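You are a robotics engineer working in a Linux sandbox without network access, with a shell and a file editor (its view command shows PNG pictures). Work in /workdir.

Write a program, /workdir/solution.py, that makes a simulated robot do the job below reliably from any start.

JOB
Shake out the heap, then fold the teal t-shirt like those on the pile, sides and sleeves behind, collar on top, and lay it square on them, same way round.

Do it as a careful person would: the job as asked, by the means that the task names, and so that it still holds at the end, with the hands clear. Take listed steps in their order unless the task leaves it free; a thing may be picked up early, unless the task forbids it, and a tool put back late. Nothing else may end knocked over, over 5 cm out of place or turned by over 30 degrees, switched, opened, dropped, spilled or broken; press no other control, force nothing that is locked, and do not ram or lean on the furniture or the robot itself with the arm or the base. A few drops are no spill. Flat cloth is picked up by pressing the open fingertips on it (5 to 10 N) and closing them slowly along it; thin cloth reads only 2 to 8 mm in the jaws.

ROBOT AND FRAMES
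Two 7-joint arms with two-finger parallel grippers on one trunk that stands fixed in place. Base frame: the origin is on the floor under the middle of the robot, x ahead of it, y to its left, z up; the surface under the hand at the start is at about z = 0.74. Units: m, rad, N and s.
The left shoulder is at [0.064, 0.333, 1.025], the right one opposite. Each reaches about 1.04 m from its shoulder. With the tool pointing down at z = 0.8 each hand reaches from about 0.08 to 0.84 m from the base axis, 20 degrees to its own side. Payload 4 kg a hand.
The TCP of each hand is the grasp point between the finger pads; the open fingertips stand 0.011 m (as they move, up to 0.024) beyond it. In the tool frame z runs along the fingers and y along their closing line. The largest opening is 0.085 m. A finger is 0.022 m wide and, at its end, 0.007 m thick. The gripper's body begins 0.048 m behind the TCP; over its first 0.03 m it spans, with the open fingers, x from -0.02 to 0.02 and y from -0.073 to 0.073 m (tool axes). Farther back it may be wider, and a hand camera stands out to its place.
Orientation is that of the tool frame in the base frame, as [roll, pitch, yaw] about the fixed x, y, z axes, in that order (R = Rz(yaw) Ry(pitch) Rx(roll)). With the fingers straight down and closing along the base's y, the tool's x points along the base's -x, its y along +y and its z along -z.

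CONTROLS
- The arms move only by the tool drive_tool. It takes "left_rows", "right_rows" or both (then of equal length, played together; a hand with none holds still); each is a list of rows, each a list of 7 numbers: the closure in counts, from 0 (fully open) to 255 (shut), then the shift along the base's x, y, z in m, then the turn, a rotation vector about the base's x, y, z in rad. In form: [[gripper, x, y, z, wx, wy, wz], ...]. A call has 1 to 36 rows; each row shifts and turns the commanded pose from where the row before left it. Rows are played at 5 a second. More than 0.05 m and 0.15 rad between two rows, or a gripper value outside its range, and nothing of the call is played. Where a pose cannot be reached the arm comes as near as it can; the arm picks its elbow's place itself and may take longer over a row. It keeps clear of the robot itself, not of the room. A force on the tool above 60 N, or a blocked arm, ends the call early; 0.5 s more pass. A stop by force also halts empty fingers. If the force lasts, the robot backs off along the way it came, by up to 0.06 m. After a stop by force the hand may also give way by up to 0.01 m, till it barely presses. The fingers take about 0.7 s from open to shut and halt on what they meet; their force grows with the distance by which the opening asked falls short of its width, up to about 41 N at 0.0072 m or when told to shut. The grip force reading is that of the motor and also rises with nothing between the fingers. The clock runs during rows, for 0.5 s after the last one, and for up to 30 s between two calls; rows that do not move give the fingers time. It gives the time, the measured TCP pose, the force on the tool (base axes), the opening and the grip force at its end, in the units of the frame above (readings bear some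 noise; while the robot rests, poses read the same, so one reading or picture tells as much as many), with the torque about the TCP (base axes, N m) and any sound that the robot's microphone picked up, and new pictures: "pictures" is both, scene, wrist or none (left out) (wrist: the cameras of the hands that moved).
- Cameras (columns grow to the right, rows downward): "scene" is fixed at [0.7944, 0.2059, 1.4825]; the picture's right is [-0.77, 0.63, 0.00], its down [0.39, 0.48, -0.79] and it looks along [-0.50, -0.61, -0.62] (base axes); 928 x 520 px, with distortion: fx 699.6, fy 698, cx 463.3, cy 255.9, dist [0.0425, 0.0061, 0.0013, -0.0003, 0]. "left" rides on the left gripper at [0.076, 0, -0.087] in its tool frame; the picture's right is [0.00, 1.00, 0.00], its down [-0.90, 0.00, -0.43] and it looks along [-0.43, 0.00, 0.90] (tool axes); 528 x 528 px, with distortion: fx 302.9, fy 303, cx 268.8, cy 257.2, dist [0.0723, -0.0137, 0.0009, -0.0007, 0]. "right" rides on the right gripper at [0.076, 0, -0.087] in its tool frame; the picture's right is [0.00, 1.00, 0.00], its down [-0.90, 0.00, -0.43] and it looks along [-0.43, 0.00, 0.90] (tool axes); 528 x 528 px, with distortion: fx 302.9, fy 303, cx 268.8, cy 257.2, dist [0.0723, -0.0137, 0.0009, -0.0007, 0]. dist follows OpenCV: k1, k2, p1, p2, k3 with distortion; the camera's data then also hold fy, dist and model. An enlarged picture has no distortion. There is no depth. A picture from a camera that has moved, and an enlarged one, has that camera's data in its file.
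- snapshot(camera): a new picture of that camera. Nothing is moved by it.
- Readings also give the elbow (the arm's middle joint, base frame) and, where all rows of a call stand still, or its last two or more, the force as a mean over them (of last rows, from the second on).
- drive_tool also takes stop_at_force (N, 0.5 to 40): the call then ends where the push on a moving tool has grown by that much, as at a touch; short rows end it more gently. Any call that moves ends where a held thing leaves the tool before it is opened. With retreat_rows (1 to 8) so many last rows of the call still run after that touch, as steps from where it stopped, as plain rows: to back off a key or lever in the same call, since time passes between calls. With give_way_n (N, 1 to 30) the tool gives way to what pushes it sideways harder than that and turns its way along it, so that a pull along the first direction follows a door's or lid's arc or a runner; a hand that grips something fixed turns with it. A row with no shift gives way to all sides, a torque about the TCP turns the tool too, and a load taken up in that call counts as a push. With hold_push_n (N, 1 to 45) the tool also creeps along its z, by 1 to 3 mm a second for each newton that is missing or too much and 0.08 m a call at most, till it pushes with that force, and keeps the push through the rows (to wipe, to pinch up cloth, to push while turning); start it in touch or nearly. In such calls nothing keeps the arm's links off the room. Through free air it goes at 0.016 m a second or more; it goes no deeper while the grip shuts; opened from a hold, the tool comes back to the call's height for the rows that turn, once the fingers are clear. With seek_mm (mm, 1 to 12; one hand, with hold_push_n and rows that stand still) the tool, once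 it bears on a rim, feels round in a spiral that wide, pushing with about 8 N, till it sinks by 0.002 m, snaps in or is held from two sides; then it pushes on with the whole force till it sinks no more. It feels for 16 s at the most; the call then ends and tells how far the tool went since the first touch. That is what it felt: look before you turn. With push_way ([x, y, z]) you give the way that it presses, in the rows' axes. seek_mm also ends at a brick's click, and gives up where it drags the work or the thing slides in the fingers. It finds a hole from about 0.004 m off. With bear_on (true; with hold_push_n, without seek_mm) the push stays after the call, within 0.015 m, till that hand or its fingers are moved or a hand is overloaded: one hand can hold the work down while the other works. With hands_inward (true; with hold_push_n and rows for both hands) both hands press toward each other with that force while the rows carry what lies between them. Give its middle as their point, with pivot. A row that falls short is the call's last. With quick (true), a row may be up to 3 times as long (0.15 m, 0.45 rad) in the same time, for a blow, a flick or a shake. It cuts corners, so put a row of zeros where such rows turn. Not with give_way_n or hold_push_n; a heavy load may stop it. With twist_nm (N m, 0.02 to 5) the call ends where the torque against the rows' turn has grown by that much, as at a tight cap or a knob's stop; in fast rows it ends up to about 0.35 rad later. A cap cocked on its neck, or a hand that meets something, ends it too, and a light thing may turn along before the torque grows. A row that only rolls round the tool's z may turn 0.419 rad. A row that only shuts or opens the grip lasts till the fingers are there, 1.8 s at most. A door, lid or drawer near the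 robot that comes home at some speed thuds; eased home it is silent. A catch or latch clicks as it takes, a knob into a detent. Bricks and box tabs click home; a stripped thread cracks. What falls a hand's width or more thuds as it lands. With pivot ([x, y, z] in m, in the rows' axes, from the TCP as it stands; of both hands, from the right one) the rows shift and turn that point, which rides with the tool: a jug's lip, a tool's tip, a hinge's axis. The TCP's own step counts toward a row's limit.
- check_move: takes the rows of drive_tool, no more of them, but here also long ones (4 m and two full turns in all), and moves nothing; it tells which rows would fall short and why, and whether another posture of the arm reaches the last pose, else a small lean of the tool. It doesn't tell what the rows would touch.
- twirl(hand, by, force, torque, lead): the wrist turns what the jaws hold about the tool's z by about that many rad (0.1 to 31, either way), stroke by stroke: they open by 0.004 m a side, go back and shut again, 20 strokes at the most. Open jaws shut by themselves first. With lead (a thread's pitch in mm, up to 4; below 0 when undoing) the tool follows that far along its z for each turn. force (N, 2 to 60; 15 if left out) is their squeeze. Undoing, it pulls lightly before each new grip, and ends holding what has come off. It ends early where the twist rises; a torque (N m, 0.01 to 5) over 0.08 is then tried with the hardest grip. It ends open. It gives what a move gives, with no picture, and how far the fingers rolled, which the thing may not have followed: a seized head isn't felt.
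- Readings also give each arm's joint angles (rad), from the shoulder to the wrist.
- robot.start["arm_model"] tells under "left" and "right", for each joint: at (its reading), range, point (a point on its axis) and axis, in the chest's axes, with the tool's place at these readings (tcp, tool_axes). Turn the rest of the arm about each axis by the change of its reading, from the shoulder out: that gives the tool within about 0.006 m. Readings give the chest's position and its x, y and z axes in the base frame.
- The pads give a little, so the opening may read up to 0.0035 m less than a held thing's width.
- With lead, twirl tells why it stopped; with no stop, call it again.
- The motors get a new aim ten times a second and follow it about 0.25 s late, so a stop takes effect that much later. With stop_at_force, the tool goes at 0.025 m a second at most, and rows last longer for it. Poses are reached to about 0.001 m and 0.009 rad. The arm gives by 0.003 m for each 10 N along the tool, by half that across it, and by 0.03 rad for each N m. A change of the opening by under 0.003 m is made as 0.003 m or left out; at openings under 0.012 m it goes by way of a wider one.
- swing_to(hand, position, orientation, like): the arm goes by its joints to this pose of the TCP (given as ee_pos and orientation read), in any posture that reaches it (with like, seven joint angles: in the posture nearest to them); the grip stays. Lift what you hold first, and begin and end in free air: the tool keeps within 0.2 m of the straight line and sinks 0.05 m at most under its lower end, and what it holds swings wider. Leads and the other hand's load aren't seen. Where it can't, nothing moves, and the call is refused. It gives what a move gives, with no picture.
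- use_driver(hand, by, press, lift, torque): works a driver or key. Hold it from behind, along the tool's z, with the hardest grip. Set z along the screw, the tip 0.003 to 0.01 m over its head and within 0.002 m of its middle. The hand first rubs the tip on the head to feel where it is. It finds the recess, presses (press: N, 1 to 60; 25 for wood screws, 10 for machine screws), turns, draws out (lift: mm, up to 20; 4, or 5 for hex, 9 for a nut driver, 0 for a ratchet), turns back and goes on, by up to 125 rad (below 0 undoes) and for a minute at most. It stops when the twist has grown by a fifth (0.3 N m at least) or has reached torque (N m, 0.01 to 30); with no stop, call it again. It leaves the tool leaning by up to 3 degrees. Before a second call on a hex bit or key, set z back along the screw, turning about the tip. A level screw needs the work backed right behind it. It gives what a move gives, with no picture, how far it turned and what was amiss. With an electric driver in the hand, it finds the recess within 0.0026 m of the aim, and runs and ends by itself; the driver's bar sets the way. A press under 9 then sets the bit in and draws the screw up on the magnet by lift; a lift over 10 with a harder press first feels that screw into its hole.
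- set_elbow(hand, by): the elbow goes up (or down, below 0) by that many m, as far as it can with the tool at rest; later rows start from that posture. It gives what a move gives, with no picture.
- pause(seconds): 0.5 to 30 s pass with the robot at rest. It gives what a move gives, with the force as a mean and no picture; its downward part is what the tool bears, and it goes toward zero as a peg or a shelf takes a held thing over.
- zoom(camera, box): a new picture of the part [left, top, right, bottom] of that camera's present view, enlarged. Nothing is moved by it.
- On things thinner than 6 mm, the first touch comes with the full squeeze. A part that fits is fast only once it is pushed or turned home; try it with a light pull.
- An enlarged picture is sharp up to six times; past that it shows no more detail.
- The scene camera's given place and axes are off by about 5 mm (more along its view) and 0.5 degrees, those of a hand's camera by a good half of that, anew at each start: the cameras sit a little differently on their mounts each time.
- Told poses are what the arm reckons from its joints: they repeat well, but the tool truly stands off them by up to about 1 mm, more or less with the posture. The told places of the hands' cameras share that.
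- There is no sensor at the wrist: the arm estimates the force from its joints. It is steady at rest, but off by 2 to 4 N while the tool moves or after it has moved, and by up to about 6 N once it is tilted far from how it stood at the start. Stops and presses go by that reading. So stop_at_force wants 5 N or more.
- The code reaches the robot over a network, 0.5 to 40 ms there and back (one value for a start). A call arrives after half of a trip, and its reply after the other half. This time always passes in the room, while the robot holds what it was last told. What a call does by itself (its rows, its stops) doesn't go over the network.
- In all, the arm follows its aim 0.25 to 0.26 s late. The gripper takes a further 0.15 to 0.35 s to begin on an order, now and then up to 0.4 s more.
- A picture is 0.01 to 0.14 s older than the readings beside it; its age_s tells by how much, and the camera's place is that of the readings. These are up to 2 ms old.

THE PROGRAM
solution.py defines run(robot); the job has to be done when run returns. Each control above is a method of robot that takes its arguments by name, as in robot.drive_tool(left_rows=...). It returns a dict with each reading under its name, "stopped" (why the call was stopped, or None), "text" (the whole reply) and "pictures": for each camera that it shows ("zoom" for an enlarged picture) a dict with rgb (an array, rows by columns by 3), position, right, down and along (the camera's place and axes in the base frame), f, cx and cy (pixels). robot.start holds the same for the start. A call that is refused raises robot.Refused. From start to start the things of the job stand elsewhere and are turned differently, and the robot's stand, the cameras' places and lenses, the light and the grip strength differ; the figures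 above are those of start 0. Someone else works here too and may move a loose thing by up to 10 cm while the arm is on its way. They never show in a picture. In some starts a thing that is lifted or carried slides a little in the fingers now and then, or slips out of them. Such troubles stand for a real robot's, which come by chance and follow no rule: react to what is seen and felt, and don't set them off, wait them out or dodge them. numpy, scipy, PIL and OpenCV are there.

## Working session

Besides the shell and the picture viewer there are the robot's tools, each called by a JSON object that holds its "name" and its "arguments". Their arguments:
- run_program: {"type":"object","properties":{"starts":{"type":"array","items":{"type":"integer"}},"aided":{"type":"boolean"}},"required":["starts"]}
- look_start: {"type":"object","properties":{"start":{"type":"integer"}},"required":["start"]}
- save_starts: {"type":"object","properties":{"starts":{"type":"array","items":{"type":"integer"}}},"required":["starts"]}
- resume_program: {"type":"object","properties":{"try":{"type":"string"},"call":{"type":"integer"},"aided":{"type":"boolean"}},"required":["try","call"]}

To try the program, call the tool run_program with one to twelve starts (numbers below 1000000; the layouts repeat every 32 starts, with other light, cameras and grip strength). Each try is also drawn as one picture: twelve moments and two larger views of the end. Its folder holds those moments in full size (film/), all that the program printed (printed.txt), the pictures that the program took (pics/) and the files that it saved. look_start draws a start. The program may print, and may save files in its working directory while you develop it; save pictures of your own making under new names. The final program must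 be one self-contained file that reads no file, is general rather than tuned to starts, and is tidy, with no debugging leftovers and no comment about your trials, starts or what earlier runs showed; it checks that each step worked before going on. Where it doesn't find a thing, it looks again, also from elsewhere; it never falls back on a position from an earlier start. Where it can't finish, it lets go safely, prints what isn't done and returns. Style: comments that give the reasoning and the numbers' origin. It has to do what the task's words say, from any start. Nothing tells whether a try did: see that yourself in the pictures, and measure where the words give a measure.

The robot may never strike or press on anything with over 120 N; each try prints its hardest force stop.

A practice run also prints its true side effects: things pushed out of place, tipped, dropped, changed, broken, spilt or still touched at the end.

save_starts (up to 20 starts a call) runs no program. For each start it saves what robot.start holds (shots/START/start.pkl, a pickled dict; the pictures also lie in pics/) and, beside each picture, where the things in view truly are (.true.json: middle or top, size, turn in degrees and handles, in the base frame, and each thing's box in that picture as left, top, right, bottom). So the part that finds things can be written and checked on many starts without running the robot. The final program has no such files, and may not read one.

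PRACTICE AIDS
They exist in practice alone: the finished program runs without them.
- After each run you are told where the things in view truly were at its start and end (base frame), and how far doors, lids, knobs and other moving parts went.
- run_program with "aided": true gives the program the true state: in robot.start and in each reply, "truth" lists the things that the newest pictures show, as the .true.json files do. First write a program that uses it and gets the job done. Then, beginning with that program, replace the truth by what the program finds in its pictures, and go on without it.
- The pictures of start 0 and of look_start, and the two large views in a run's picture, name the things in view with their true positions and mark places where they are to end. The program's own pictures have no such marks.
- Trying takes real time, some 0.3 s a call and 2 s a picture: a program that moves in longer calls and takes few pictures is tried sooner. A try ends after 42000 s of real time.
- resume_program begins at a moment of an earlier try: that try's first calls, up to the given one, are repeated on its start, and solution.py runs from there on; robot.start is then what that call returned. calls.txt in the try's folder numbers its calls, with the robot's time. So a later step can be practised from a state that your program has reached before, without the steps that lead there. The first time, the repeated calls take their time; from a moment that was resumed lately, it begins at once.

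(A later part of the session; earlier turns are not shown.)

```bash
cd /workdir/tools; python story.py 017 132 133 134 136 140 141 2>&1 | cut -c1-200
```

```text
===== 017_start132
  11 [69] -> grasp
  26 [1501] tip 0.394 behind
  37 [2317] tip 0.414 behind
  49 [3400] sleeve fit 1 [  0.41  -0.13 -66.16] agreement 0.62 off 0.010 overlap 0.93 ahead 0.083
  49 [3400] side 0, print 0.00
  69 [4557] tip 0.352 behind
  81 [5574] sleeve fit 1 [  0.33  -0.13 -66.04] agreement 0.60 off 0.154 overlap 0.95 ahead 0.004
  81 [5574] sleeve fit -1 [ 0.34 -0.16 90.56] agreement 0.44 off 0.014 overlap 0.75 ahead 0.011
  81 [5574] side 0, print 0.00
  102 [6840] tip 0.359 behind
  114 [7856] sleeve fit 1 [  0.31  -0.11 -64.36] agreement 0.67 off 0.002 overlap 0.97 ahead -0.015
  114 [7856] side 0, print 0.00
  134 [9939] tip 0.318 behind
  146 [11658] sleeve fit 1 [  0.19  -0.11 -64.54] agreement 0.48 off 0.055 overlap 0.79 ahead -0.145
  146 [11658] side 0, print 0.00
  166 [13005] tip 0.349 behind
  178 [14148] side 0, print 0.00
  198 [15636] tip 0.408 behind
  210 [16724] sleeve fit 1 [  0.36  -0.07 -39.93] agreement 0.73 off 0.005 overlap 0.96 ahead 0.032
  210 [16724] side 1, print 0.00
  233 [18158] spread at [  0.496  -0.127 -67.205]: seams [0.236 0.215] body 0.99 creased 0.056 sleeve 0.71
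  234 [18166] -> grasp
  248 [19069] logbot.Abort: wall time
===== 017_start133
  11 [68] -> grasp
  26 [1539] tip 0.375 behind
  37 [2482] tip 0.319 behind
  48 [3841] tip 0.446 behind
  49 STOP move<lay<shake_out stopped in row 3 (left hand): the held thing left the tool; the commanded pose is now the 
  49 [3901] setback: no cloth in the left hand
  61 [4915] tip 0.447 behind
  73 [5840] sleeve fit 1 [  0.48  -0.1  -44.09] agreement 0.64 off 0.006 overlap 0.96 ahead 0.130
  73 [5840] side 1, print 0.00
  95 [7331] spread at [  0.582  -0.226 -83.656]: seams [0.211 0.251] body 1.00 creased 0.020 sleeve 0.89
  96 [7341] -> fold_across
  115 [9023] collar [ 0.228 -0.017] 0.82
  115 [9023] halved at [  0.468  -0.026 -21.795]: fold -0.107 seam 0.265 creased 0.000
  116 [9030] -> take_back
  132 [10347] tip 0.462 behind
  143 [11834] tip 0.454 behind
  155 [12560] sleeve fit 1 [  0.36  -0.14 -60.52] agreement 0.49 off 0.076 overlap 0.92 ahead 0.014
  155 [12560] side 0, print 0.00
  175 [13989] tip 0.378 behind
  187 [14902] sleeve fit -1 [ 0.32 -0.14 98.43] agreement 0.40 off 0.040 overlap 0.82 ahead -0.023
  187 [14902] side 0, print 0.00
  207 [16372] tip 0.356 behind
  219 [17233] sleeve fit -1 [ 0.51 -0.03 27.11] agreement 0.41 off 0.049 overlap 0.89 ahead 0.167
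  219 [17233] side 0, print 0.00
  239 [18292] tip 0.378 behind
  240 STOP move<lay<shake_out stopped in row 5 (left hand): the held thing left the tool; the commanded pose is now the 
  240 [18356] setback: no cloth in the left hand
  250 [19065] logbot.Abort: wall time
===== 017_start134
  11 [70] -> grasp
  26 [1660] tip 0.388 behind
  37 [2519] tip 0.413 behind
  49 [3733] sleeve fit 1 [  0.46  -0.13 -49.06] agreement 0.67 off 0.004 overlap 0.96 ahead 0.125
  49 [3733] side 1, print 0.00
  71 [5135] spread at [  0.563  -0.236 -80.477]: seams [0.208 0.229] body 1.00 creased 0.004 sleeve 0.74
  72 [5145] -> fold_across
  91 [6154] collar [ 0.24  -0.025] 0.64
  91 [6154] FORCED take_collar; gate said None
  92 [6161] -> take_back
  97 [6576] setback: no cloth in the right hand
  102 [6700] collar [ 0.23  -0.043] 0.54
  103 [6706] -> take_back
  109 STOP move<trail<shake_out stopped in row 5 (right hand): the held thing left the tool; the commanded pose is now the
  109 [7176] setback: no cloth in the right hand
  114 [7197] collar [0.233 0.007] 0.61
  115 [7206] -> take_back
  132 [8701] tip 0.453 behind
  144 [9807] tip 0.345 behind
  156 [10961] tip 0.358 behind
  168 [12175] side 0, print 0.08
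  190 [13751] tip 0.437 behind
  202 [14707] sleeve fit 1 [  0.43  -0.13 -46.1 ] agreement 0.71 off 0.001 overlap 0.97 ahead 0.085
  202 [14707] side 1, print 0.00
  224 [16402] spread at [  0.542  -0.213 -76.167]: seams [0.225 0.235] body 1.00 creased 0.001 sleeve 0.74
  225 [16414] -> fold_across
  244 [17319] collar [ 0.241 -0.009] 0.76
  244 [17319] halved at [  0.463  -0.077 -21.956]: fold -0.100 seam 0.247 creased 0.002
  245 [17326] -> fold_onto_pile
  266 [18759] on the pile at [-0.009  0.006] 0.9: askew 0.014 creased 0.002 0.014 past [(-2, 3), (-1, 6), (10, 20), (-21, -6)]
  266 [18759] FLAW None
  277 [18803] logbot.Abort: no time for another
===== 017_start136
  11 [65] -> grasp
  27 [1582] tip 0.363 behind
  39 [2574] tip 0.309 behind
  52 [3828] tip 0.318 behind
  64 [4582] sleeve fit 1 [  0.4   -0.19 -32.67] agreement 0.40 off 0.064 overlap 0.77 ahead 0.066
  64 [4582] sleeve fit -1 [ 0.38 -0.11 88.41] agreement 0.44 off 0.061 overlap 0.89 ahead 0.053
  64 [4582] side 0, print 0.04
  86 [6054] tip 0.410 behind
  98 [8138] sleeve fit 1 [  0.33  -0.22 -53.72] agreement 0.74 off 0.148 overlap 0.92 ahead 0.002
  98 [8138] side 0, print 0.00
  119 [9882] tip 0.362 behind
  131 [10539] sleeve fit 1 [  0.32  -0.22 -96.57] agreement 0.54 off 0.010 overlap 0.94 ahead -0.013
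  131 [10539] sleeve fit -1 [ 0.31 -0.26 59.7 ] agreement 0.40 off 0.008 overlap 0.86 ahead -0.018
  131 [10539] side 0, print 0.00
  152 [12327] tip 0.448 behind
  164 [13301] sleeve fit 1 [  0.46  -0.2  -47.27] agreement 0.67 off 0.003 overlap 0.96 ahead 0.127
  164 [13301] side 1, print 0.00
  186 [15130] spread at [  0.558  -0.301 -78.382]: seams [0.231 0.238] body 1.00 creased 0.000 sleeve 0.82
  187 [15144] -> fold_across
  206 [16353] collar [ 0.239 -0.006] 0.80
  206 [16353] halved at [  0.46   -0.138 -21.793]: fold -0.103 seam 0.251 creased 0.001
  207 [16364] -> fold_onto_pile
  226 [17847] on the pile at [-0.001  0.001] -0.6: askew 0.003 creased 0.002 0.012 past [(-6, -1), (-1, 5), (1, 11), (-22, -3)]
  226 [17847] FLAW None
  235 [17879] logbot.Abort: no time for another
===== 017_start140
  11 [65] -> grasp
  26 [1612] tip 0.344 behind
  37 [2414] tip 0.326 behind
  50 [3685] tip 0.287 behind
  62 [4607] sleeve fit 1 [  0.3   -0.22 -82.46] agreement 0.50 off 0.009 overlap 0.82 ahead -0.048
  62 [4607] side 0, print 0.00
  84 [6029] tip 0.386 behind
  96 [7173] sleeve fit -1 [ 5.000e-01 -1.000e-02  2.773e+01] agreement 0.44 off 0.012 overlap 0.88 ahead 0.151
  96 [7173] side 0, print 0.00
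  117 [9687] tip 0.443 behind
  129 [10892] sleeve fit -1 [ 4.600e-01 -3.000e-02  4.281e+01] agreement 0.72 off 0.014 overlap 0.96 ahead 0.110
  129 [10892] side -1, print 0.00
  151 [12607] tip 0.382 behind
  163 [13962] sleeve fit 1 [  0.34  -0.13 -47.78] agreement 0.69 off 0.094 overlap 0.97 ahead -0.006
  163 [13962] side 0, print 0.00
  184 [15391] tip 0.408 behind
  196 [16351] side 0, print 0.00
  217 [17600] tip 0.362 behind
  229 [18349] sleeve fit 1 [  0.44  -0.15 -52.3 ] agreement 0.74 off 0.006 overlap 0.97 ahead 0.086
  229 [18349] side 1, print 0.00
  237 [19044] logbot.Abort: wall time
===== 017_start141
  11 [70] -> grasp
  26 [1479] tip 0.392 behind
  38 [2477] tip 0.221 behind
  50 [3827] tip 0.226 behind
  61 [4761] tip 0.354 behind
  72 [5881] tip 0.310 behind
  84 [7136] sleeve fit 1 [ 3.20e-01  6.00e-02 -7.81e+01] agreement 0.43 off 0.039 overlap 0.92 ahead -0.011
  84 [7136] sleeve fit -1 [ 0.33  0.07 65.95] agreement 0.50 off 0.004 overlap 0.91 ahead 0.002
  84 [7136] side 0, print 0.00
  105 [8814] tip 0.478 behind
  117 [9898] sleeve fit 1 [ 3.700e-01 -1.000e-02 -6.883e+01] agreement 0.40 off 0.121 overlap 0.91 ahead 0.041
  117 [9898] sleeve fit -1 [3.800e-01 3.000e-02 5.882e+01] agreement 0.40 off 0.034 overlap 0.90 ahead 0.045
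  117 [9898] side 0, print 0.00
  138 [11807] tip 0.474 behind
  150 [12630] sleeve fit -1 [ 0.47  0.07 36.84] agreement 0.69 off 0.005 overlap 0.96 ahead 0.140
  150 [12630] side -1, print 0.00
  170 [14066] tip 0.386 behind
  182 [15033] sleeve fit 1 [ 4.800e-01 -3.000e-02 -4.735e+01] agreement 0.61 off 0.009 overlap 0.96 ahead 0.153
  182 [15033] side 1, print 0.00
  204 [16534] spread at [  0.55   -0.105 -69.118]: seams [0.231 0.201] body 0.99 creased 0.037 sleeve 0.93
  205 [16543] -> grasp
  222 [17659] tip 0.384 behind
  234 [18473] side 0, print 0.00
  245 [19060] logbot.Abort: wall time
```

```bash
cd /workdir/tools; python story.py 017 142 143 145 147 149 150 2>&1 | cut -c1-200
```

```text
===== 017_start142
  11 [69] -> grasp
  27 [1486] tip 0.413 behind
  38 [2256] tip 0.320 behind
  39 [2358] setback: no cloth in the right hand
  45 [2384] -> grasp
  62 [3941] tip 0.431 behind
  74 [4968] sleeve fit 1 [  0.46  -0.19 -41.62] agreement 0.62 off 0.004 overlap 0.95 ahead 0.133
  74 [4968] side 1, print 0.00
  96 [6353] spread at [  0.565  -0.324 -84.208]: seams [0.201 0.261] body 1.00 creased 0.040 sleeve 0.95
  97 [6362] -> grasp
  115 [7732] tip 0.399 behind
  127 [9393] sleeve fit 1 [  0.33  -0.23 -54.93] agreement 0.74 off 0.145 overlap 0.92 ahead -0.004
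  127 [9393] side 0, print 0.00
  148 [10825] tip 0.356 behind
  160 [12301] sleeve fit 1 [  0.29  -0.2  -69.46] agreement 0.43 off 0.102 overlap 0.81 ahead -0.042
  160 [12301] sleeve fit -1 [ 0.25 -0.26 78.62] agreement 0.49 off 0.013 overlap 0.88 ahead -0.084
  160 [12301] side 0, print 0.00
  181 [13953] tip 0.348 behind
  193 [15131] sleeve fit -1 [ 0.46 -0.08 33.66] agreement 0.48 off 0.012 overlap 0.89 ahead 0.131
  193 [15131] side 0, print 0.00
  215 [16620] tip 0.480 behind
  227 [17578] sleeve fit 1 [  0.34  -0.15 -74.91] agreement 0.46 off 0.024 overlap 0.89 ahead 0.012
  227 [17578] sleeve fit -1 [ 0.37 -0.11 56.3 ] agreement 0.55 off 0.010 overlap 0.92 ahead 0.037
  227 [17578] side -1, print 0.00
  248 [18670] tip 0.408 behind
  250 [19121] logbot.Abort: wall time
===== 017_start143
  11 [68] -> grasp
  27 [1702] tip 0.352 behind
  38 [2570] tip 0.361 behind
  50 [3794] sleeve fit 1 [  0.35  -0.16 -67.4 ] agreement 0.66 off 0.002 overlap 0.96 ahead 0.022
  50 [3794] sleeve fit -1 [ 0.35 -0.18 87.1 ] agreement 0.41 off 0.005 overlap 0.74 ahead 0.024
  50 [3794] side 0, print 0.00
  71 [5282] tip 0.367 behind
  83 [6147] sleeve fit 1 [  0.37  -0.15 -55.66] agreement 0.71 off 0.003 overlap 0.97 ahead 0.038
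  83 [6147] side 1, print 0.00
  106 [7696] -> grasp
  126 [9581] tip 0.359 behind
  138 [10353] sleeve fit 1 [  0.45  -0.14 -46.37] agreement 0.68 off 0.010 overlap 0.97 ahead 0.115
  138 [10353] side 1, print 0.00
  161 [12295] -> grasp
  180 [13470] tip 0.479 behind
  192 [14399] sleeve fit 1 [  0.45  -0.13 -45.21] agreement 0.69 off 0.007 overlap 0.96 ahead 0.117
  192 [14399] side 1, print 0.00
  214 [16012] spread at [  0.56   -0.237 -77.468]: seams [0.229 0.231] body 1.00 creased 0.000 sleeve 0.89
  215 [16024] -> fold_across
  235 [17088] collar [ 0.24  -0.001] 0.81
  235 [17088] halved at [  0.459  -0.083 -19.733]: fold -0.104 seam 0.246 creased 0.001
  236 [17097] -> fold_onto_pile
  256 [18398] on the pile at [ 0.002 -0.004] -0.8: askew 0.008 creased 0.000 0.000 past [(-11, -4), (3, 9), (-15, 6), (-12, 1)]
  256 [18398] FLAW None
  265 [18427] logbot.Abort: no time for another
===== 017_start145
  17 [80] -> grasp
  32 [1627] tip 0.351 behind
  44 [2627] tip 0.318 behind
  56 [3746] tip 0.402 behind
  68 [4563] sleeve fit 1 [ 4.700e-01 -1.000e-02 -4.788e+01] agreement 0.66 off 0.004 overlap 0.96 ahead 0.141
  68 [4563] side 1, print 0.00
  90 [6031] spread at [  0.576  -0.13  -81.809]: seams [0.23  0.252] body 1.00 creased 0.000 sleeve 0.97
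  91 [6040] -> fold_across
  110 [7330] collar [ 0.236 -0.02 ] 0.81
  110 [7330] halved at [  0.463   0.072 -24.927]: fold -0.106 seam 0.268 creased 0.000
  111 [7336] -> take_back
  127 [8873] tip 0.435 behind
  139 [9937] tip 0.392 behind
  151 [10764] sleeve fit 1 [ 3.300e-01 -1.000e-02 -5.047e+01] agreement 0.44 off 0.071 overlap 0.73 ahead 0.001
  151 [10764] side 0, print 0.00
  171 [12485] tip 0.392 behind
  183 [13697] sleeve fit 1 [ 3.300e-01 -2.000e-02 -5.234e+01] agreement 0.70 off 0.144 overlap 0.91 ahead -0.001
  183 [13697] side 0, print 0.00
  193 STOP move<trail<shake_out stopped in row 4 (right hand): the held thing left the tool; the commanded pose is now the
  193 [14234] setback: no cloth in the right hand
  199 [14268] -> grasp
  217 [15819] tip 0.371 behind
  229 [16756] sleeve fit 1 [ 4.500e-01 -3.000e-02 -4.478e+01] agreement 0.62 off 0.004 overlap 0.96 ahead 0.119
  229 [16756] side 1, print 0.00
  251 [18039] spread at [  0.569  -0.11  -77.858]: seams [0.234 0.244] body 1.00 creased 0.001 sleeve 0.99
  252 [18048] -> fold_across
  265 [19039] logbot.Abort: wall time
===== 017_start147
  11 [61] -> grasp
  26 [1460] tip 0.390 behind
  37 [2256] tip 0.475 behind
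  49 [3178] sleeve fit 1 [  0.47  -0.09 -40.88] agreement 0.46 off 0.030 overlap 0.94 ahead 0.139
  49 [3178] side 0, print 0.00
  69 [4408] tip 0.343 behind
  81 [5347] sleeve fit -1 [3.8000e-01 1.0000e-02 1.0063e+02] agreement 0.45 off 0.051 overlap 0.90 ahead 0.052
  81 [5347] side 0, print 0.00
  102 [6904] tip 0.450 behind
  114 [7904] sleeve fit 1 [  0.43  -0.09 -47.59] agreement 0.57 off 0.003 overlap 0.95 ahead 0.099
  114 [7904] side 1, print 0.00
  136 [9839] spread at [  0.56   -0.176 -76.688]: seams [0.224 0.238] body 1.00 creased 0.007 sleeve 0.95
  137 [9849] -> fold_across
  156 [11571] collar [ 0.24  -0.018] 0.79
  156 [11571] halved at [ 4.6600e-01 -2.1000e-02 -2.4749e+01]: fold -0.111 seam 0.253 creased 0.006
  157 [11578] -> fold_onto_pile
  177 [13346] on the pile at [ 0.002 -0.007] 3.4: askew 0.017 creased 0.000 0.007 past [(-4, 9), (1, 7), (5, 15), (-12, 6)]
  177 [13346] FLAW None
  192 [13413] folding it again, since practice
  193 [13424] -> take_back
  210 [14864] tip 0.493 behind
  221 [15756] tip 0.357 behind
  232 [16628] tip 0.298 behind
  244 [17379] sleeve fit 1 [ 3.300e-01 -1.000e-02 -6.138e+01] agreement 0.40 off 0.015 overlap 0.65 ahead -0.003
  244 [17379] side 0, print 0.33
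  264 [18434] tip 0.402 behind
  274 [19220] logbot.Abort: wall time
===== 017_start149
  11 [58] -> grasp
  27 [1664] tip 0.366 behind
  39 [2713] tip 0.292 behind
  53 [4022] tip 0.195 behind
  64 [4944] tip 0.420 behind
  76 [5748] side 0, print 0.00
  98 [7234] tip 0.390 behind
  110 [8646] sleeve fit -1 [ 0.5  -0.06 29.62] agreement 0.43 off 0.008 overlap 0.90 ahead 0.171
  110 [8646] side 0, print 0.00
  131 [10180] tip 0.457 behind
  143 [11820] sleeve fit 1 [  0.34  -0.15 -76.04] agreement 0.48 off 0.043 overlap 0.93 ahead 0.010
  143 [11820] sleeve fit -1 [ 0.36 -0.11 60.24] agreement 0.45 off 0.025 overlap 0.90 ahead 0.025
  143 [11820] side 0, print 0.00
  164 [13152] tip 0.405 behind
  176 [14362] sleeve fit 1 [  0.42  -0.16 -36.41] agreement 0.66 off 0.009 overlap 0.96 ahead 0.092
  176 [14362] side 1, print 0.00
  198 [15948] spread at [  0.538  -0.254 -75.412]: seams [0.228 0.231] body 1.00 creased 0.012 sleeve 0.82
  199 [15963] -> fold_across
  218 [17100] collar [ 0.24  -0.006] 0.82
  218 [17100] halved at [  0.463  -0.138 -25.261]: fold -0.098 seam 0.245 creased 0.019
  219 [17109] -> fold_onto_pile
  238 [18524] on the pile at [-0.007  0.004] 0.2: askew 0.008 creased 0.008 0.008 past [(1, 7), (-1, 7), (10, 34), (-23, -8)]
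  238 [18524] FLAW None
  247 [18554] logbot.Abort: no time for another
===== 017_start150
  11 [62] -> grasp
  27 [1607] tip 0.380 behind
  39 [2601] tip 0.272 behind
  52 [4086] tip 0.422 behind
  64 [5157] sleeve fit 1 [  0.48  -0.18 -45.78] agreement 0.65 off 0.004 overlap 0.96 ahead 0.147
  64 [5157] side 1, print 0.00
  86 [6531] spread at [  0.58  -0.32 -82.97]: seams [0.229 0.244] body 1.00 creased 0.017 sleeve 0.89
  87 [6544] -> fold_across
  106 [7814] collar [ 0.235 -0.013] 0.79
  106 [7814] halved at [  0.465  -0.13  -21.976]: fold -0.105 seam 0.254 creased 0.013
  107 [7822] -> fold_onto_pile
  126 [10083] on the pile at [-0.006 -0.006] 2.6: askew 0.017 creased 0.008 0.014 past [(-9, -7), (-2, 5), (7, 11), (-27, -12)]
  126 [10083] FLAW None
  140 [10138] folding it again, since practice
  141 [10145] -> take_back
  158 [12054] tip 0.436 behind
  169 [12906] tip 0.409 behind
  181 [13987] sleeve fit 1 [  0.39  -0.16 -30.48] agreement 0.45 off 0.081 overlap 0.73 ahead 0.059
  181 [13987] side 0, print 0.00
  204 [15706] tip 0.440 behind
  207 STOP move<shake<lay<shake_out stopped in row 6 (left hand): the held thing left the tool; the commanded pose is now the 
  207 [16096] setback: no cloth in the left hand
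  221 [17224] tip 0.444 behind
  233 [17997] sleeve fit 1 [  0.44  -0.2  -45.68] agreement 0.65 off 0.006 overlap 0.96 ahead 0.113
  233 [17997] side 1, print 0.00
  249 [19234] logbot.Abort: wall time
```

```bash
cd /workdir/tools; cat trails.py; python trails.py 017 2>&1 | cut -c1-220
```

```text
import sys,pickle,numpy as np,glob
from scipy.spatial.transform import Rotation as Rot
N=['H0','H1','S0','S1','N']
def tip(r,h): return np.array(r[h+'_ee_pos'])+Rot.from_euler('xyz',r[h+'_orientation']).apply([0,0,.022])
def tr(r):
    for t in r.get('truth',[]):
        if t['name']=='teal t-shirt' and 'own_corners' in t: return np.array(t['own_corners']+[t['neck']])
for d in sorted(glob.glob('/workdir/runs/'+sys.argv[1]+'_*')):
    L=pickle.load(open(d+'/log.pkl','rb')); print('==',d[-11:]); T=None; hang=''
    for i,(n,k,r,w) in enumerate(L,1):
        if not r: continue
        if tr(r) is not None: T=tr(r); age=i
        if 'shake<trail' in w and tr(r) is not None:
            h=[h for h in('left','right') if h+'_rows' in k][0]; p=tip(r,h); D=np.linalg.norm(T-p,axis=1)
            hang=f"{h[0]} holds {N[D.argmin()]}~{D.min():.3f} w{r[h+'_width']*1000:.1f} drops "+' '.join(f'{a}:{x:.2f}' for a,x in zip(N,p[2]-T[:,2]))
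        if n=='drive_tool' and 'shut<pinch' in w and ('take_extreme' in w or 'take_tip' in w) and not(i<len(L) and 'shut' in L[i][3]):
            h=[h for h in('left','right') if h+'_rows' in k][0]; o='left' if h=='right' else 'right'; p=tip(r,h); D=np.linalg.norm(T-p,axis=1); j=D.argsort()
            print(f" #{i} {hang} | {w.split('take_tip<')[-1][:6]} {h[0]} takes {N[j[0]]}~{D[j[0]]:.3f} {N[j[1]]}~{D[j[1]]:.3f} w{r[h+'_width']*1000:.1f} behind {np.linalg.norm((p-tip(r,o))[:2]):.3f}",'' if age>=i-1 else f'(old {i-age})'); hang=''
== 17_start132
 #26 r holds N~0.098 w6.6 drops H0:0.46 H1:0.58 S0:0.41 S1:0.18 N:0.09 | trail< l takes H1~0.026 H0~0.189 w3.5 behind 0.395 
 #37 l holds H1~0.181 w2.3 drops H0:0.28 H1:0.16 S0:0.63 S1:0.68 N:0.68 | trail< r takes S1~0.073 N~0.110 w3.1 behind 0.413 
 #58  | take_s r takes S0~0.153 N~0.201 w3.9 behind 0.551 
 #69 r holds S0~0.133 w3.5 drops H0:0.76 H1:0.61 S0:0.12 S1:0.57 N:0.20 | trail< l takes H0~0.022 H1~0.121 w5.9 behind 0.352 
 #91  | take_s r takes S1~0.131 N~0.241 w4.7 behind 0.507 
 #102 r holds S1~0.117 w4.3 drops H0:0.60 H1:0.77 S0:0.58 S1:0.10 N:0.23 | trail< l takes H1~0.041 S0~0.174 w3.5 behind 0.359 
 #123  | take_s r takes S0~0.161 N~0.200 w5.5 behind 0.498 
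 #134 r holds S0~0.136 w3.1 drops H0:0.77 H1:0.60 S0:0.11 S1:0.56 N:0.20 | trail< l takes H0~0.069 S1~0.156 w6.2 behind 0.318 
 #155  | take_s r takes N~0.076 S0~0.186 w3.5 behind 0.524 
 #166 r holds N~0.067 w3.1 drops H0:0.70 H1:0.76 S0:0.45 S1:0.29 N:0.07 | trail< l takes H1~0.004 H0~0.098 w3.5 behind 0.349 
 #187  | take_s r takes S1~0.006 N~0.237 w5.1 behind 0.691 
 #198 r holds S1~0.008 w3.9 drops H0:0.57 H1:0.78 S0:0.70 S1:-0.00 N:0.35 | trail< l takes H1~0.022 S0~0.176 w5.9 behind 0.407 
 #217  | take_s r takes S0~0.010 H0~0.113 w3.5 behind 0.395 
 #239  | grasp< r takes S1~0.012 H0~0.303 w3.5 behind 0.525 
== 17_start133
 #26 r holds N~0.103 w6.8 drops H0:0.45 H1:0.57 S0:0.41 S1:0.18 N:0.10 | trail< l takes H1~0.013 H0~0.144 w6.1 behind 0.375 
 #37 l holds H1~0.015 w4.8 drops H0:0.40 H1:0.01 S0:0.40 S1:0.69 N:0.56 | trail< r takes S1~0.012 N~0.294 w3.7 behind 0.319 
 #48 r holds S1~0.012 w3.1 drops H0:0.56 H1:0.79 S0:0.71 S1:0.01 N:0.37 | trail< l takes H1~0.011 S0~0.170 w1.7 behind 0.446 
 #61 r holds S1~0.014 w2.7 drops H0:0.57 H1:0.80 S0:0.72 S1:0.01 N:0.38 | trail< l takes H1~0.007 S0~0.201 w3.1 behind 0.447 
 #79  | take_s r takes S0~0.015 H0~0.151 w3.7 behind 0.511 
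 #132 r holds N~0.092 w2.4 drops H0:0.67 H1:0.74 S0:0.45 S1:0.26 N:0.08 | trail< l takes H1~0.010 H0~0.119 w4.1 behind 0.463 
 #143 l holds H1~0.008 w2.7 drops H0:0.47 H1:0.01 S0:0.56 S1:0.80 N:0.71 | trail< r takes S1~0.099 N~0.155 w4.8 behind 0.452 
 #164  | take_s r takes N~0.073 S1~0.164 w3.7 behind 0.606 
 #175 r holds N~0.077 w2.7 drops H0:0.76 H1:0.70 S0:0.27 S1:0.46 N:0.07 | trail< l takes H0~0.022 H1~0.098 w4.4 behind 0.378 
 #196  | take_s r takes S0~0.011 N~0.263 w4.8 behind 0.687 
 #207 r holds S0~0.010 w4.4 drops H0:0.79 H1:0.55 S0:-0.00 S1:0.71 N:0.38 | trail< l takes S1~0.004 H0~0.075 w4.4 behind 0.355 
 #228  | take_s r takes H1~0.021 H0~0.388 w3.1 behind 0.596 
 #239 r holds H1~0.020 w3.1 drops H0:0.38 H1:0.02 S0:0.55 S1:0.74 N:0.67 | trail< l takes N~0.128 S1~0.145 w5.4 behind 0.377 
== 17_start134
 #26 r holds N~0.081 w6.4 drops H0:0.46 H1:0.58 S0:0.41 S1:0.18 N:0.07 | trail< l takes H1~0.008 H0~0.084 w2.9 behind 0.388 
 #37 l holds H1~0.021 w2.9 drops H0:0.41 H1:0.02 S0:0.53 S1:0.73 N:0.70 | trail< r takes S1~0.014 N~0.158 w3.2 behind 0.411 
 #55  | take_s r takes S0~0.011 N~0.378 w3.8 behind 0.540 
 #132 r holds N~0.086 w3.2 drops H0:0.66 H1:0.72 S0:0.43 S1:0.26 N:0.07 | trail< l takes H1~0.005 H0~0.126 w5.1 behind 0.453 
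 #144 l holds H1~0.020 w2.6 drops H0:0.43 H1:0.02 S0:0.53 S1:0.75 N:0.69 | trail< r takes N~0.014 S1~0.200 w2.9 behind 0.344 
 #156 r holds N~0.014 w2.9 drops H0:0.66 H1:0.68 S0:0.33 S1:0.30 N:-0.00 | trail< l takes H1~0.074 H0~0.094 w3.8 behind 0.358 
 #177  | take_s r takes S1~0.014 S0~0.152 w4.5 behind 0.619 
 #190 r holds S1~0.014 w3.8 drops H0:0.56 H1:0.78 S0:0.70 S1:-0.01 N:0.36 | trail< l takes H1~0.023 S0~0.190 w4.5 behind 0.435 
 #208  | take_s r takes S0~0.011 H0~0.103 w3.8 behind 0.488 
== 17_start136
 #27 r holds N~0.091 w6.4 drops H0:0.45 H1:0.55 S0:0.41 S1:0.18 N:0.08 | trail< l takes H1~0.028 H0~0.127 w4.4 behind 0.363 
 #39 l holds H1~0.019 w4.0 drops H0:0.36 H1:0.02 S0:0.53 S1:0.71 N:0.65 | trail< r takes N~0.065 S1~0.144 w3.2 behind 0.309 
 #52 r holds N~0.056 w3.2 drops H0:0.66 H1:0.71 S0:0.42 S1:0.27 N:0.05 | trail< l takes H1~0.000 H0~0.056 w3.6 behind 0.318 
 #73  | take_s r takes S1~0.015 S0~0.248 w4.4 behind 0.680 
 #86 r holds S1~0.014 w4.4 drops H0:0.54 H1:0.78 S0:0.72 S1:0.01 N:0.39 | trail< l takes H1~0.042 S0~0.087 w4.0 behind 0.410 
 #107  | take_s r takes N~0.070 H0~0.134 w3.2 behind 0.436 
 #119 r holds N~0.077 w2.9 drops H0:0.77 H1:0.72 S0:0.30 S1:0.46 N:0.08 | trail< l takes H1~0.042 H0~0.072 w4.0 behind 0.362 
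 #140  | take_s r takes S1~0.006 S0~0.140 w4.4 behind 0.542 
 #152 r holds S1~0.011 w4.0 drops H0:0.57 H1:0.79 S0:0.72 S1:0.01 N:0.39 | trail< l takes H1~0.009 S0~0.201 w4.4 behind 0.448 
 #170  | take_s r takes S0~0.008 H0~0.140 w3.6 behind 0.528 
== 17_start140
 #26 r holds N~0.093 w7.4 drops H0:0.44 H1:0.56 S0:0.41 S1:0.17 N:0.08 | trail< l takes H1~0.025 H0~0.080 w3.1 behind 0.344 
 #37 l holds H1~0.134 w2.7 drops H0:0.18 H1:0.13 S0:0.59 S1:0.61 N:0.73 | trail< r takes N~0.010 S0~0.091 w4.7 behind 0.325 
 #50 r holds N~0.010 w3.9 drops H0:0.67 H1:0.60 S0:0.25 S1:0.36 N:0.01 | trail< l takes H1~0.080 H0~0.082 w3.1 behind 0.286 
 #71  | take_s r takes S1~0.004 S0~0.138 w3.9 behind 0.531 
 #84 r holds S1~0.005 w3.5 drops H0:0.56 H1:0.79 S0:0.71 S1:0.00 N:0.38 | trail< l takes S0~0.039 H1~0.102 w3.9 behind 0.385 
 #105  | take_s r takes H0~0.004 N~0.373 w2.7 behind 0.562 
 #117 r holds H0~0.005 w2.7 drops H0:0.00 H1:0.45 S0:0.79 S1:0.57 N:0.72 | trail< l takes S0~0.019 N~0.144 w3.1 behind 0.443 
 #138  | take_s r takes S1~0.013 H1~0.104 w3.5 behind 0.538 
 #151 r holds S1~0.014 w3.1 drops H0:0.56 H1:0.79 S0:0.71 S1:-0.00 N:0.36 | trail< l takes H1~0.096 S0~0.199 w4.3 behind 0.381 
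 #172  | take_s r takes N~0.061 H0~0.213 w3.1 behind 0.507 
 #184 r holds N~0.042 w3.1 drops H0:0.70 H1:0.74 S0:0.41 S1:0.30 N:0.04 | trail< l takes H1~0.003 H0~0.154 w3.5 behind 0.408 
 #205  | take_s r takes S1~0.026 N~0.174 w4.7 behind 0.670 
 #217 r holds S1~0.025 w4.3 drops H0:0.55 H1:0.78 S0:0.68 S1:0.02 N:0.34 | trail< l takes H1~0.013 S0~0.061 w4.3 behind 0.362 
 #235  | take_s r takes S0~0.023 H0~0.180 w2.0 behind 0.510 
== 17_start141
 #26 r holds N~0.084 w6.5 drops H0:0.46 H1:0.58 S0:0.41 S1:0.18 N:0.07 | trail< l takes H1~0.026 H0~0.122 w2.8 behind 0.391 
 #38 l holds H1~0.059 w2.8 drops H0:0.20 H1:0.04 S0:0.54 S1:0.62 N:0.66 | trail< r takes N~0.011 S0~0.069 w4.3 behind 0.222 
 #50 r holds N~0.012 w4.3 drops H0:0.62 H1:0.58 S0:0.18 S1:0.24 N:0.01 | trail< l takes H0~0.013 H1~0.149 w2.5 behind 0.226 
 #61 l holds H0~0.012 w2.5 drops H0:0.01 H1:0.45 S0:0.76 S1:0.53 N:0.68 | trail< r takes S0~0.012 N~0.105 w3.7 behind 0.353 
 #72 r holds S0~0.011 w3.7 drops H0:0.76 H1:0.52 S0:-0.01 S1:0.67 N:0.34 | trail< l takes S1~0.015 H0~0.062 w4.0 behind 0.311 
 #93  | take_s r takes H1~0.011 N~0.243 w2.8 behind 0.393 
 #105 r holds H1~0.011 w2.8 drops H0:0.44 H1:-0.01 S0:0.56 S1:0.80 N:0.72 | trail< l takes S1~0.104 N~0.205 w5.3 behind 0.478 
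 #127  | take_s r takes H0~0.006 S0~0.073 w4.3 behind 0.482 
 #138 r holds H0~0.005 w2.5 drops H0:-0.00 H1:0.45 S0:0.81 S1:0.57 N:0.72 | trail< l takes S0~0.009 N~0.147 w5.3 behind 0.474 
 #159  | take_s r takes S1~0.009 H1~0.211 w3.7 behind 0.561 
 #170 r holds S1~0.017 w3.1 drops H0:0.56 H1:0.79 S0:0.71 S1:0.01 N:0.37 | trail< l takes H1~0.024 S0~0.142 w4.3 behind 0.385 
 #188  | take_s r takes S0~0.011 H0~0.268 w4.0 behind 0.558 
 #210  | grasp< r takes S1~0.010 H0~0.359 w3.7 behind 0.571 
 #222 r holds S1~0.010 w3.7 drops H0:0.57 H1:0.80 S0:0.73 S1:0.01 N:0.39 | trail< l takes S0~0.062 H1~0.072 w5.3 behind 0.384 
 #243  | take_s r takes H0~0.005 N~0.370 w4.3 behind 0.581 
== 17_start142
 #27 r holds N~0.101 w7.0 drops H0:0.43 H1:0.57 S0:0.41 S1:0.16 N:0.09 | trail< l takes H1~0.028 H0~0.179 w2.0 behind 0.413 
 #38 l holds H1~0.094 w2.0 drops H0:0.35 H1:0.09 S0:0.55 S1:0.70 N:0.65 | trail< r takes N~0.107 S1~0.109 w1.6 behind 0.318 
 #50  | grasp< r takes S1~0.011 S0~0.114 w3.1 behind 0.482 
 #62 r holds S1~0.011 w2.7 drops H0:0.56 H1:0.78 S0:0.71 S1:-0.00 N:0.37 | trail< l takes H1~0.003 S0~0.154 w3.9 behind 0.431 
 #80  | take_s r takes S0~0.012 H0~0.180 w3.5 behind 0.504 
 #102  | grasp< r takes S1~0.016 N~0.383 w5.1 behind 0.617 
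 #115 r holds S1~0.023 w5.1 drops H0:0.55 H1:0.76 S0:0.71 S1:0.02 N:0.38 | trail< l takes H1~0.054 S0~0.145 w3.5 behind 0.401 
 #136  | take_s r takes N~0.066 H0~0.137 w2.3 behind 0.477 
 #148 r holds N~0.069 w2.0 drops H0:0.77 H1:0.70 S0:0.31 S1:0.45 N:0.07 | trail< l takes H0~0.018 H1~0.058 w5.9 behind 0.356 
 #169  | take_s r takes S1~0.013 S0~0.118 w4.3 behind 0.445 
 #181 r holds S1~0.014 w3.1 drops H0:0.56 H1:0.77 S0:0.71 S1:-0.01 N:0.37 | trail< l takes S0~0.050 H1~0.087 w4.3 behind 0.348 
 #202  | take_s r takes H0~0.009 N~0.325 w3.5 behind 0.550 
 #215 r holds H0~0.009 w2.3 drops H0:-0.01 H1:0.45 S0:0.79 S1:0.58 N:0.72 | trail< l takes S0~0.065 N~0.172 w5.1 behind 0.480 
 #236  | take_s r takes S1~0.014 H1~0.047 w2.7 behind 0.468 
 #248 r holds S1~0.013 w2.7 drops H0:0.57 H1:0.80 S0:0.71 S1:-0.01 N:0.37 | trail< l takes H1~0.082 S0~0.148 w4.7 behind 0.408 
== 17_start143
 #27 r holds N~0.096 w8.2 drops H0:0.43 H1:0.54 S0:0.42 S1:0.17 N:0.08 | trail< l takes H1~0.036 H0~0.091 w4.7 behind 0.353 
 #38 l holds H1~0.068 w3.9 drops H0:0.38 H1:0.06 S0:0.58 S1:0.73 N:0.70 | trail< r takes S1~0.066 N~0.082 w2.7 behind 0.360 
 #59  | take_s r takes S0~0.056 H0~0.235 w2.7 behind 0.457 
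 #71 r holds S0~0.042 w2.7 drops H0:0.78 H1:0.56 S0:-0.00 S1:0.65 N:0.30 | trail< l takes H0~0.022 S1~0.174 w3.1 behind 0.367 
 #89  | take_s r takes S1~0.010 H1~0.137 w3.5 behind 0.490 
 #113  | grasp< r takes S1~0.006 N~0.365 w5.1 behind 0.670 
 #126 r holds S1~0.006 w4.7 drops H0:0.49 H1:0.74 S0:0.67 S1:-0.00 N:0.34 | trail< l takes H1~0.034 S0~0.105 w3.5 behind 0.359 
 #144  | take_s r takes S0~0.014 H0~0.229 w3.9 behind 0.503 
 #167  | grasp< r takes S1~0.017 H0~0.355 w3.5 behind 0.556 
 #180 r holds S1~0.018 w3.1 drops H0:0.58 H1:0.81 S0:0.73 S1:0.02 N:0.39 | trail< l takes H1~0.012 S0~0.231 w2.0 behind 0.478 
 #198  | take_s r takes S0~0.013 H0~0.133 w3.5 behind 0.504 
== 17_start145
 #32 r holds N~0.107 w7.2 drops H0:0.45 H1:0.57 S0:0.42 S1:0.18 N:0.10 | trail< l takes H1~0.033 S0~0.080 w2.9 behind 0.351 
 #44 l holds H1~0.033 w2.4 drops H0:0.44 H1:0.01 S0:0.38 S1:0.69 N:0.56 | trail< r takes S1~0.005 N~0.222 w4.8 behind 0.317 
 #56 r holds S1~0.006 w4.0 drops H0:0.56 H1:0.79 S0:0.71 S1:0.01 N:0.37 | trail< l takes H1~0.006 S0~0.194 w3.2 behind 0.402 
 #74  | take_s r takes S0~0.016 H0~0.189 w2.4 behind 0.543 
 #127 r holds N~0.084 w4.0 drops H0:0.68 H1:0.73 S0:0.44 S1:0.29 N:0.07 | trail< l takes H1~0.016 H0~0.182 w3.6 behind 0.433 
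 #139 l holds H1~0.016 w2.4 drops H0:0.45 H1:0.01 S0:0.52 S1:0.76 N:0.69 | trail< r takes N~0.050 S1~0.162 w2.4 behind 0.392 
 #160  | take_s r takes S1~0.022 N~0.207 w3.6 behind 0.669 
 #171 r holds S1~0.022 w3.6 drops H0:0.54 H1:0.78 S0:0.71 S1:0.02 N:0.38 | trail< l takes H1~0.033 S0~0.108 w4.0 behind 0.390 
 #192  | take_s r takes N~0.076 H0~0.148 w4.3 behind 0.456 
 #205  | grasp< r takes S1~0.012 N~0.351 w7.2 behind 0.706 
 #217 r holds S1~0.011 w4.3 drops H0:0.50 H1:0.75 S0:0.67 S1:0.01 N:0.32 | trail< l takes H1~0.016 S0~0.172 w4.3 behind 0.370 
 #235  | take_s r takes S0~0.016 H0~0.122 w4.0 behind 0.516 
== 17_start147
 #26 r holds N~0.098 w7.6 drops H0:0.45 H1:0.57 S0:0.41 S1:0.18 N:0.09 | trail< l takes H1~0.003 H0~0.173 w4.4 behind 0.390 
 #37 l holds H1~0.026 w2.4 drops H0:0.45 H1:0.02 S0:0.58 S1:0.79 N:0.72 | trail< r takes S1~0.008 N~0.216 w3.6 behind 0.476 
 #58  | take_s r takes N~0.069 H0~0.267 w3.6 behind 0.552 
 #69 r holds N~0.071 w2.8 drops H0:0.75 H1:0.69 S0:0.27 S1:0.45 N:0.07 | trail< l takes H1~0.005 H0~0.078 w4.0 behind 0.343 
 #90  | take_s r takes S1~0.006 S0~0.200 w4.0 behind 0.665 
 #102 r holds S1~0.007 w3.6 drops H0:0.54 H1:0.78 S0:0.71 S1:0.01 N:0.38 | trail< l takes H1~0.009 S0~0.136 w4.0 behind 0.450 
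 #120  | take_s r takes S0~0.014 H0~0.132 w4.0 behind 0.513 
 #210 r holds N~0.122 w2.0 drops H0:0.69 H1:0.74 S0:0.44 S1:0.29 N:0.12 | trail< l takes H1~0.007 H0~0.106 w4.4 behind 0.493 
 #221 l holds H1~0.007 w3.6 drops H0:0.46 H1:-0.00 S0:0.54 S1:0.78 N:0.68 | trail< r takes N~0.059 S1~0.139 w3.6 behind 0.356 
 #232 r holds N~0.071 w3.2 drops H0:0.65 H1:0.69 S0:0.38 S1:0.28 N:0.07 | trail< l takes H0~0.070 H1~0.101 w2.8 behind 0.298 
 #253  | take_s r takes S1~0.012 S0~0.240 w4.8 behind 0.634 
 #264 r holds S1~0.014 w4.4 drops H0:0.56 H1:0.79 S0:0.73 S1:0.01 N:0.39 | trail< l takes H1~0.060 S0~0.148 w7.6 behind 0.402 
== 17_start149
 #27 r holds N~0.095 w7.2 drops H0:0.44 H1:0.56 S0:0.41 S1:0.17 N:0.08 | trail< l takes H1~0.013 H0~0.124 w3.6 behind 0.365 
 #39 l holds H1~0.136 w2.3 drops H0:0.30 H1:0.13 S0:0.58 S1:0.66 N:0.63 | trail< r takes S1~0.098 S0~0.105 w5.2 behind 0.291 
 #53 r holds N~0.185 w2.3 drops H0:0.55 H1:0.61 S0:0.36 S1:0.26 N:0.17 | trail< l takes H0~0.112 H1~0.126 w4.9 behind 0.195 
 #64 l holds H1~0.119 w3.6 drops H0:0.30 H1:0.12 S0:0.59 S1:0.69 N:0.66 | trail< r takes N~0.084 S1~0.113 w4.0 behind 0.420 
 #85  | take_s r takes S1~0.010 N~0.174 w4.0 behind 0.603 
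 #98 r holds S1~0.009 w3.6 drops H0:0.57 H1:0.79 S0:0.72 S1:0.01 N:0.39 | trail< l takes S0~0.036 H1~0.196 w6.5 behind 0.388 
 #119  | take_s r takes H0~0.008 N~0.389 w4.0 behind 0.587 
 #131 r holds H0~0.009 w2.3 drops H0:-0.01 H1:0.45 S0:0.79 S1:0.58 N:0.72 | trail< l takes S0~0.110 N~0.142 w4.3 behind 0.457 
 #152  | take_s r takes S1~0.013 H1~0.064 w3.6 behind 0.441 
 #164 r holds S1~0.011 w3.6 drops H0:0.57 H1:0.80 S0:0.71 S1:-0.01 N:0.37 | trail< l takes H1~0.055 S0~0.165 w4.3 behind 0.405 
 #182  | take_s r takes S0~0.011 H0~0.164 w4.0 behind 0.431 
== 17_start150
 #27 r holds N~0.099 w6.1 drops H0:0.44 H1:0.55 S0:0.41 S1:0.18 N:0.08 | trail< l takes H1~0.016 H0~0.180 w2.7 behind 0.379 
 #39 l holds H1~0.103 w2.7 drops H0:0.26 H1:0.09 S0:0.58 S1:0.66 N:0.65 | trail< r takes S1~0.008 S0~0.080 w4.0 behind 0.271 
 #52 r holds S1~0.009 w3.6 drops H0:0.56 H1:0.79 S0:0.71 S1:0.01 N:0.37 | trail< l takes H1~0.015 S0~0.155 w2.7 behind 0.421 
 #70  | take_s r takes S0~0.012 H0~0.165 w2.7 behind 0.534 
 #158 r holds N~0.090 w2.3 drops H0:0.68 H1:0.74 S0:0.44 S1:0.29 N:0.07 | trail< l takes H1~0.011 H0~0.034 w3.6 behind 0.436 
 #169 l holds H1~0.011 w2.3 drops H0:0.47 H1:-0.00 S0:0.56 S1:0.80 N:0.71 | trail< r takes N~0.042 S1~0.131 w3.2 behind 0.409 
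 #190  | take_s r takes S1~0.012 N~0.249 w4.8 behind 0.661 
 #204 r holds S1~0.014 w3.2 drops H0:0.56 H1:0.80 S0:0.72 S1:0.01 N:0.39 | trail< l takes H1~0.047 S0~0.105 w5.7 behind 0.440 
 #221 r holds S1~0.014 w3.2 drops H0:0.55 H1:0.79 S0:0.72 S1:0.01 N:0.39 | trail< l takes H1~0.013 S0~0.134 w2.3 behind 0.443 
 #239  | take_s r takes S0~0.007 H0~0.132 w4.0 behind 0.514 
```

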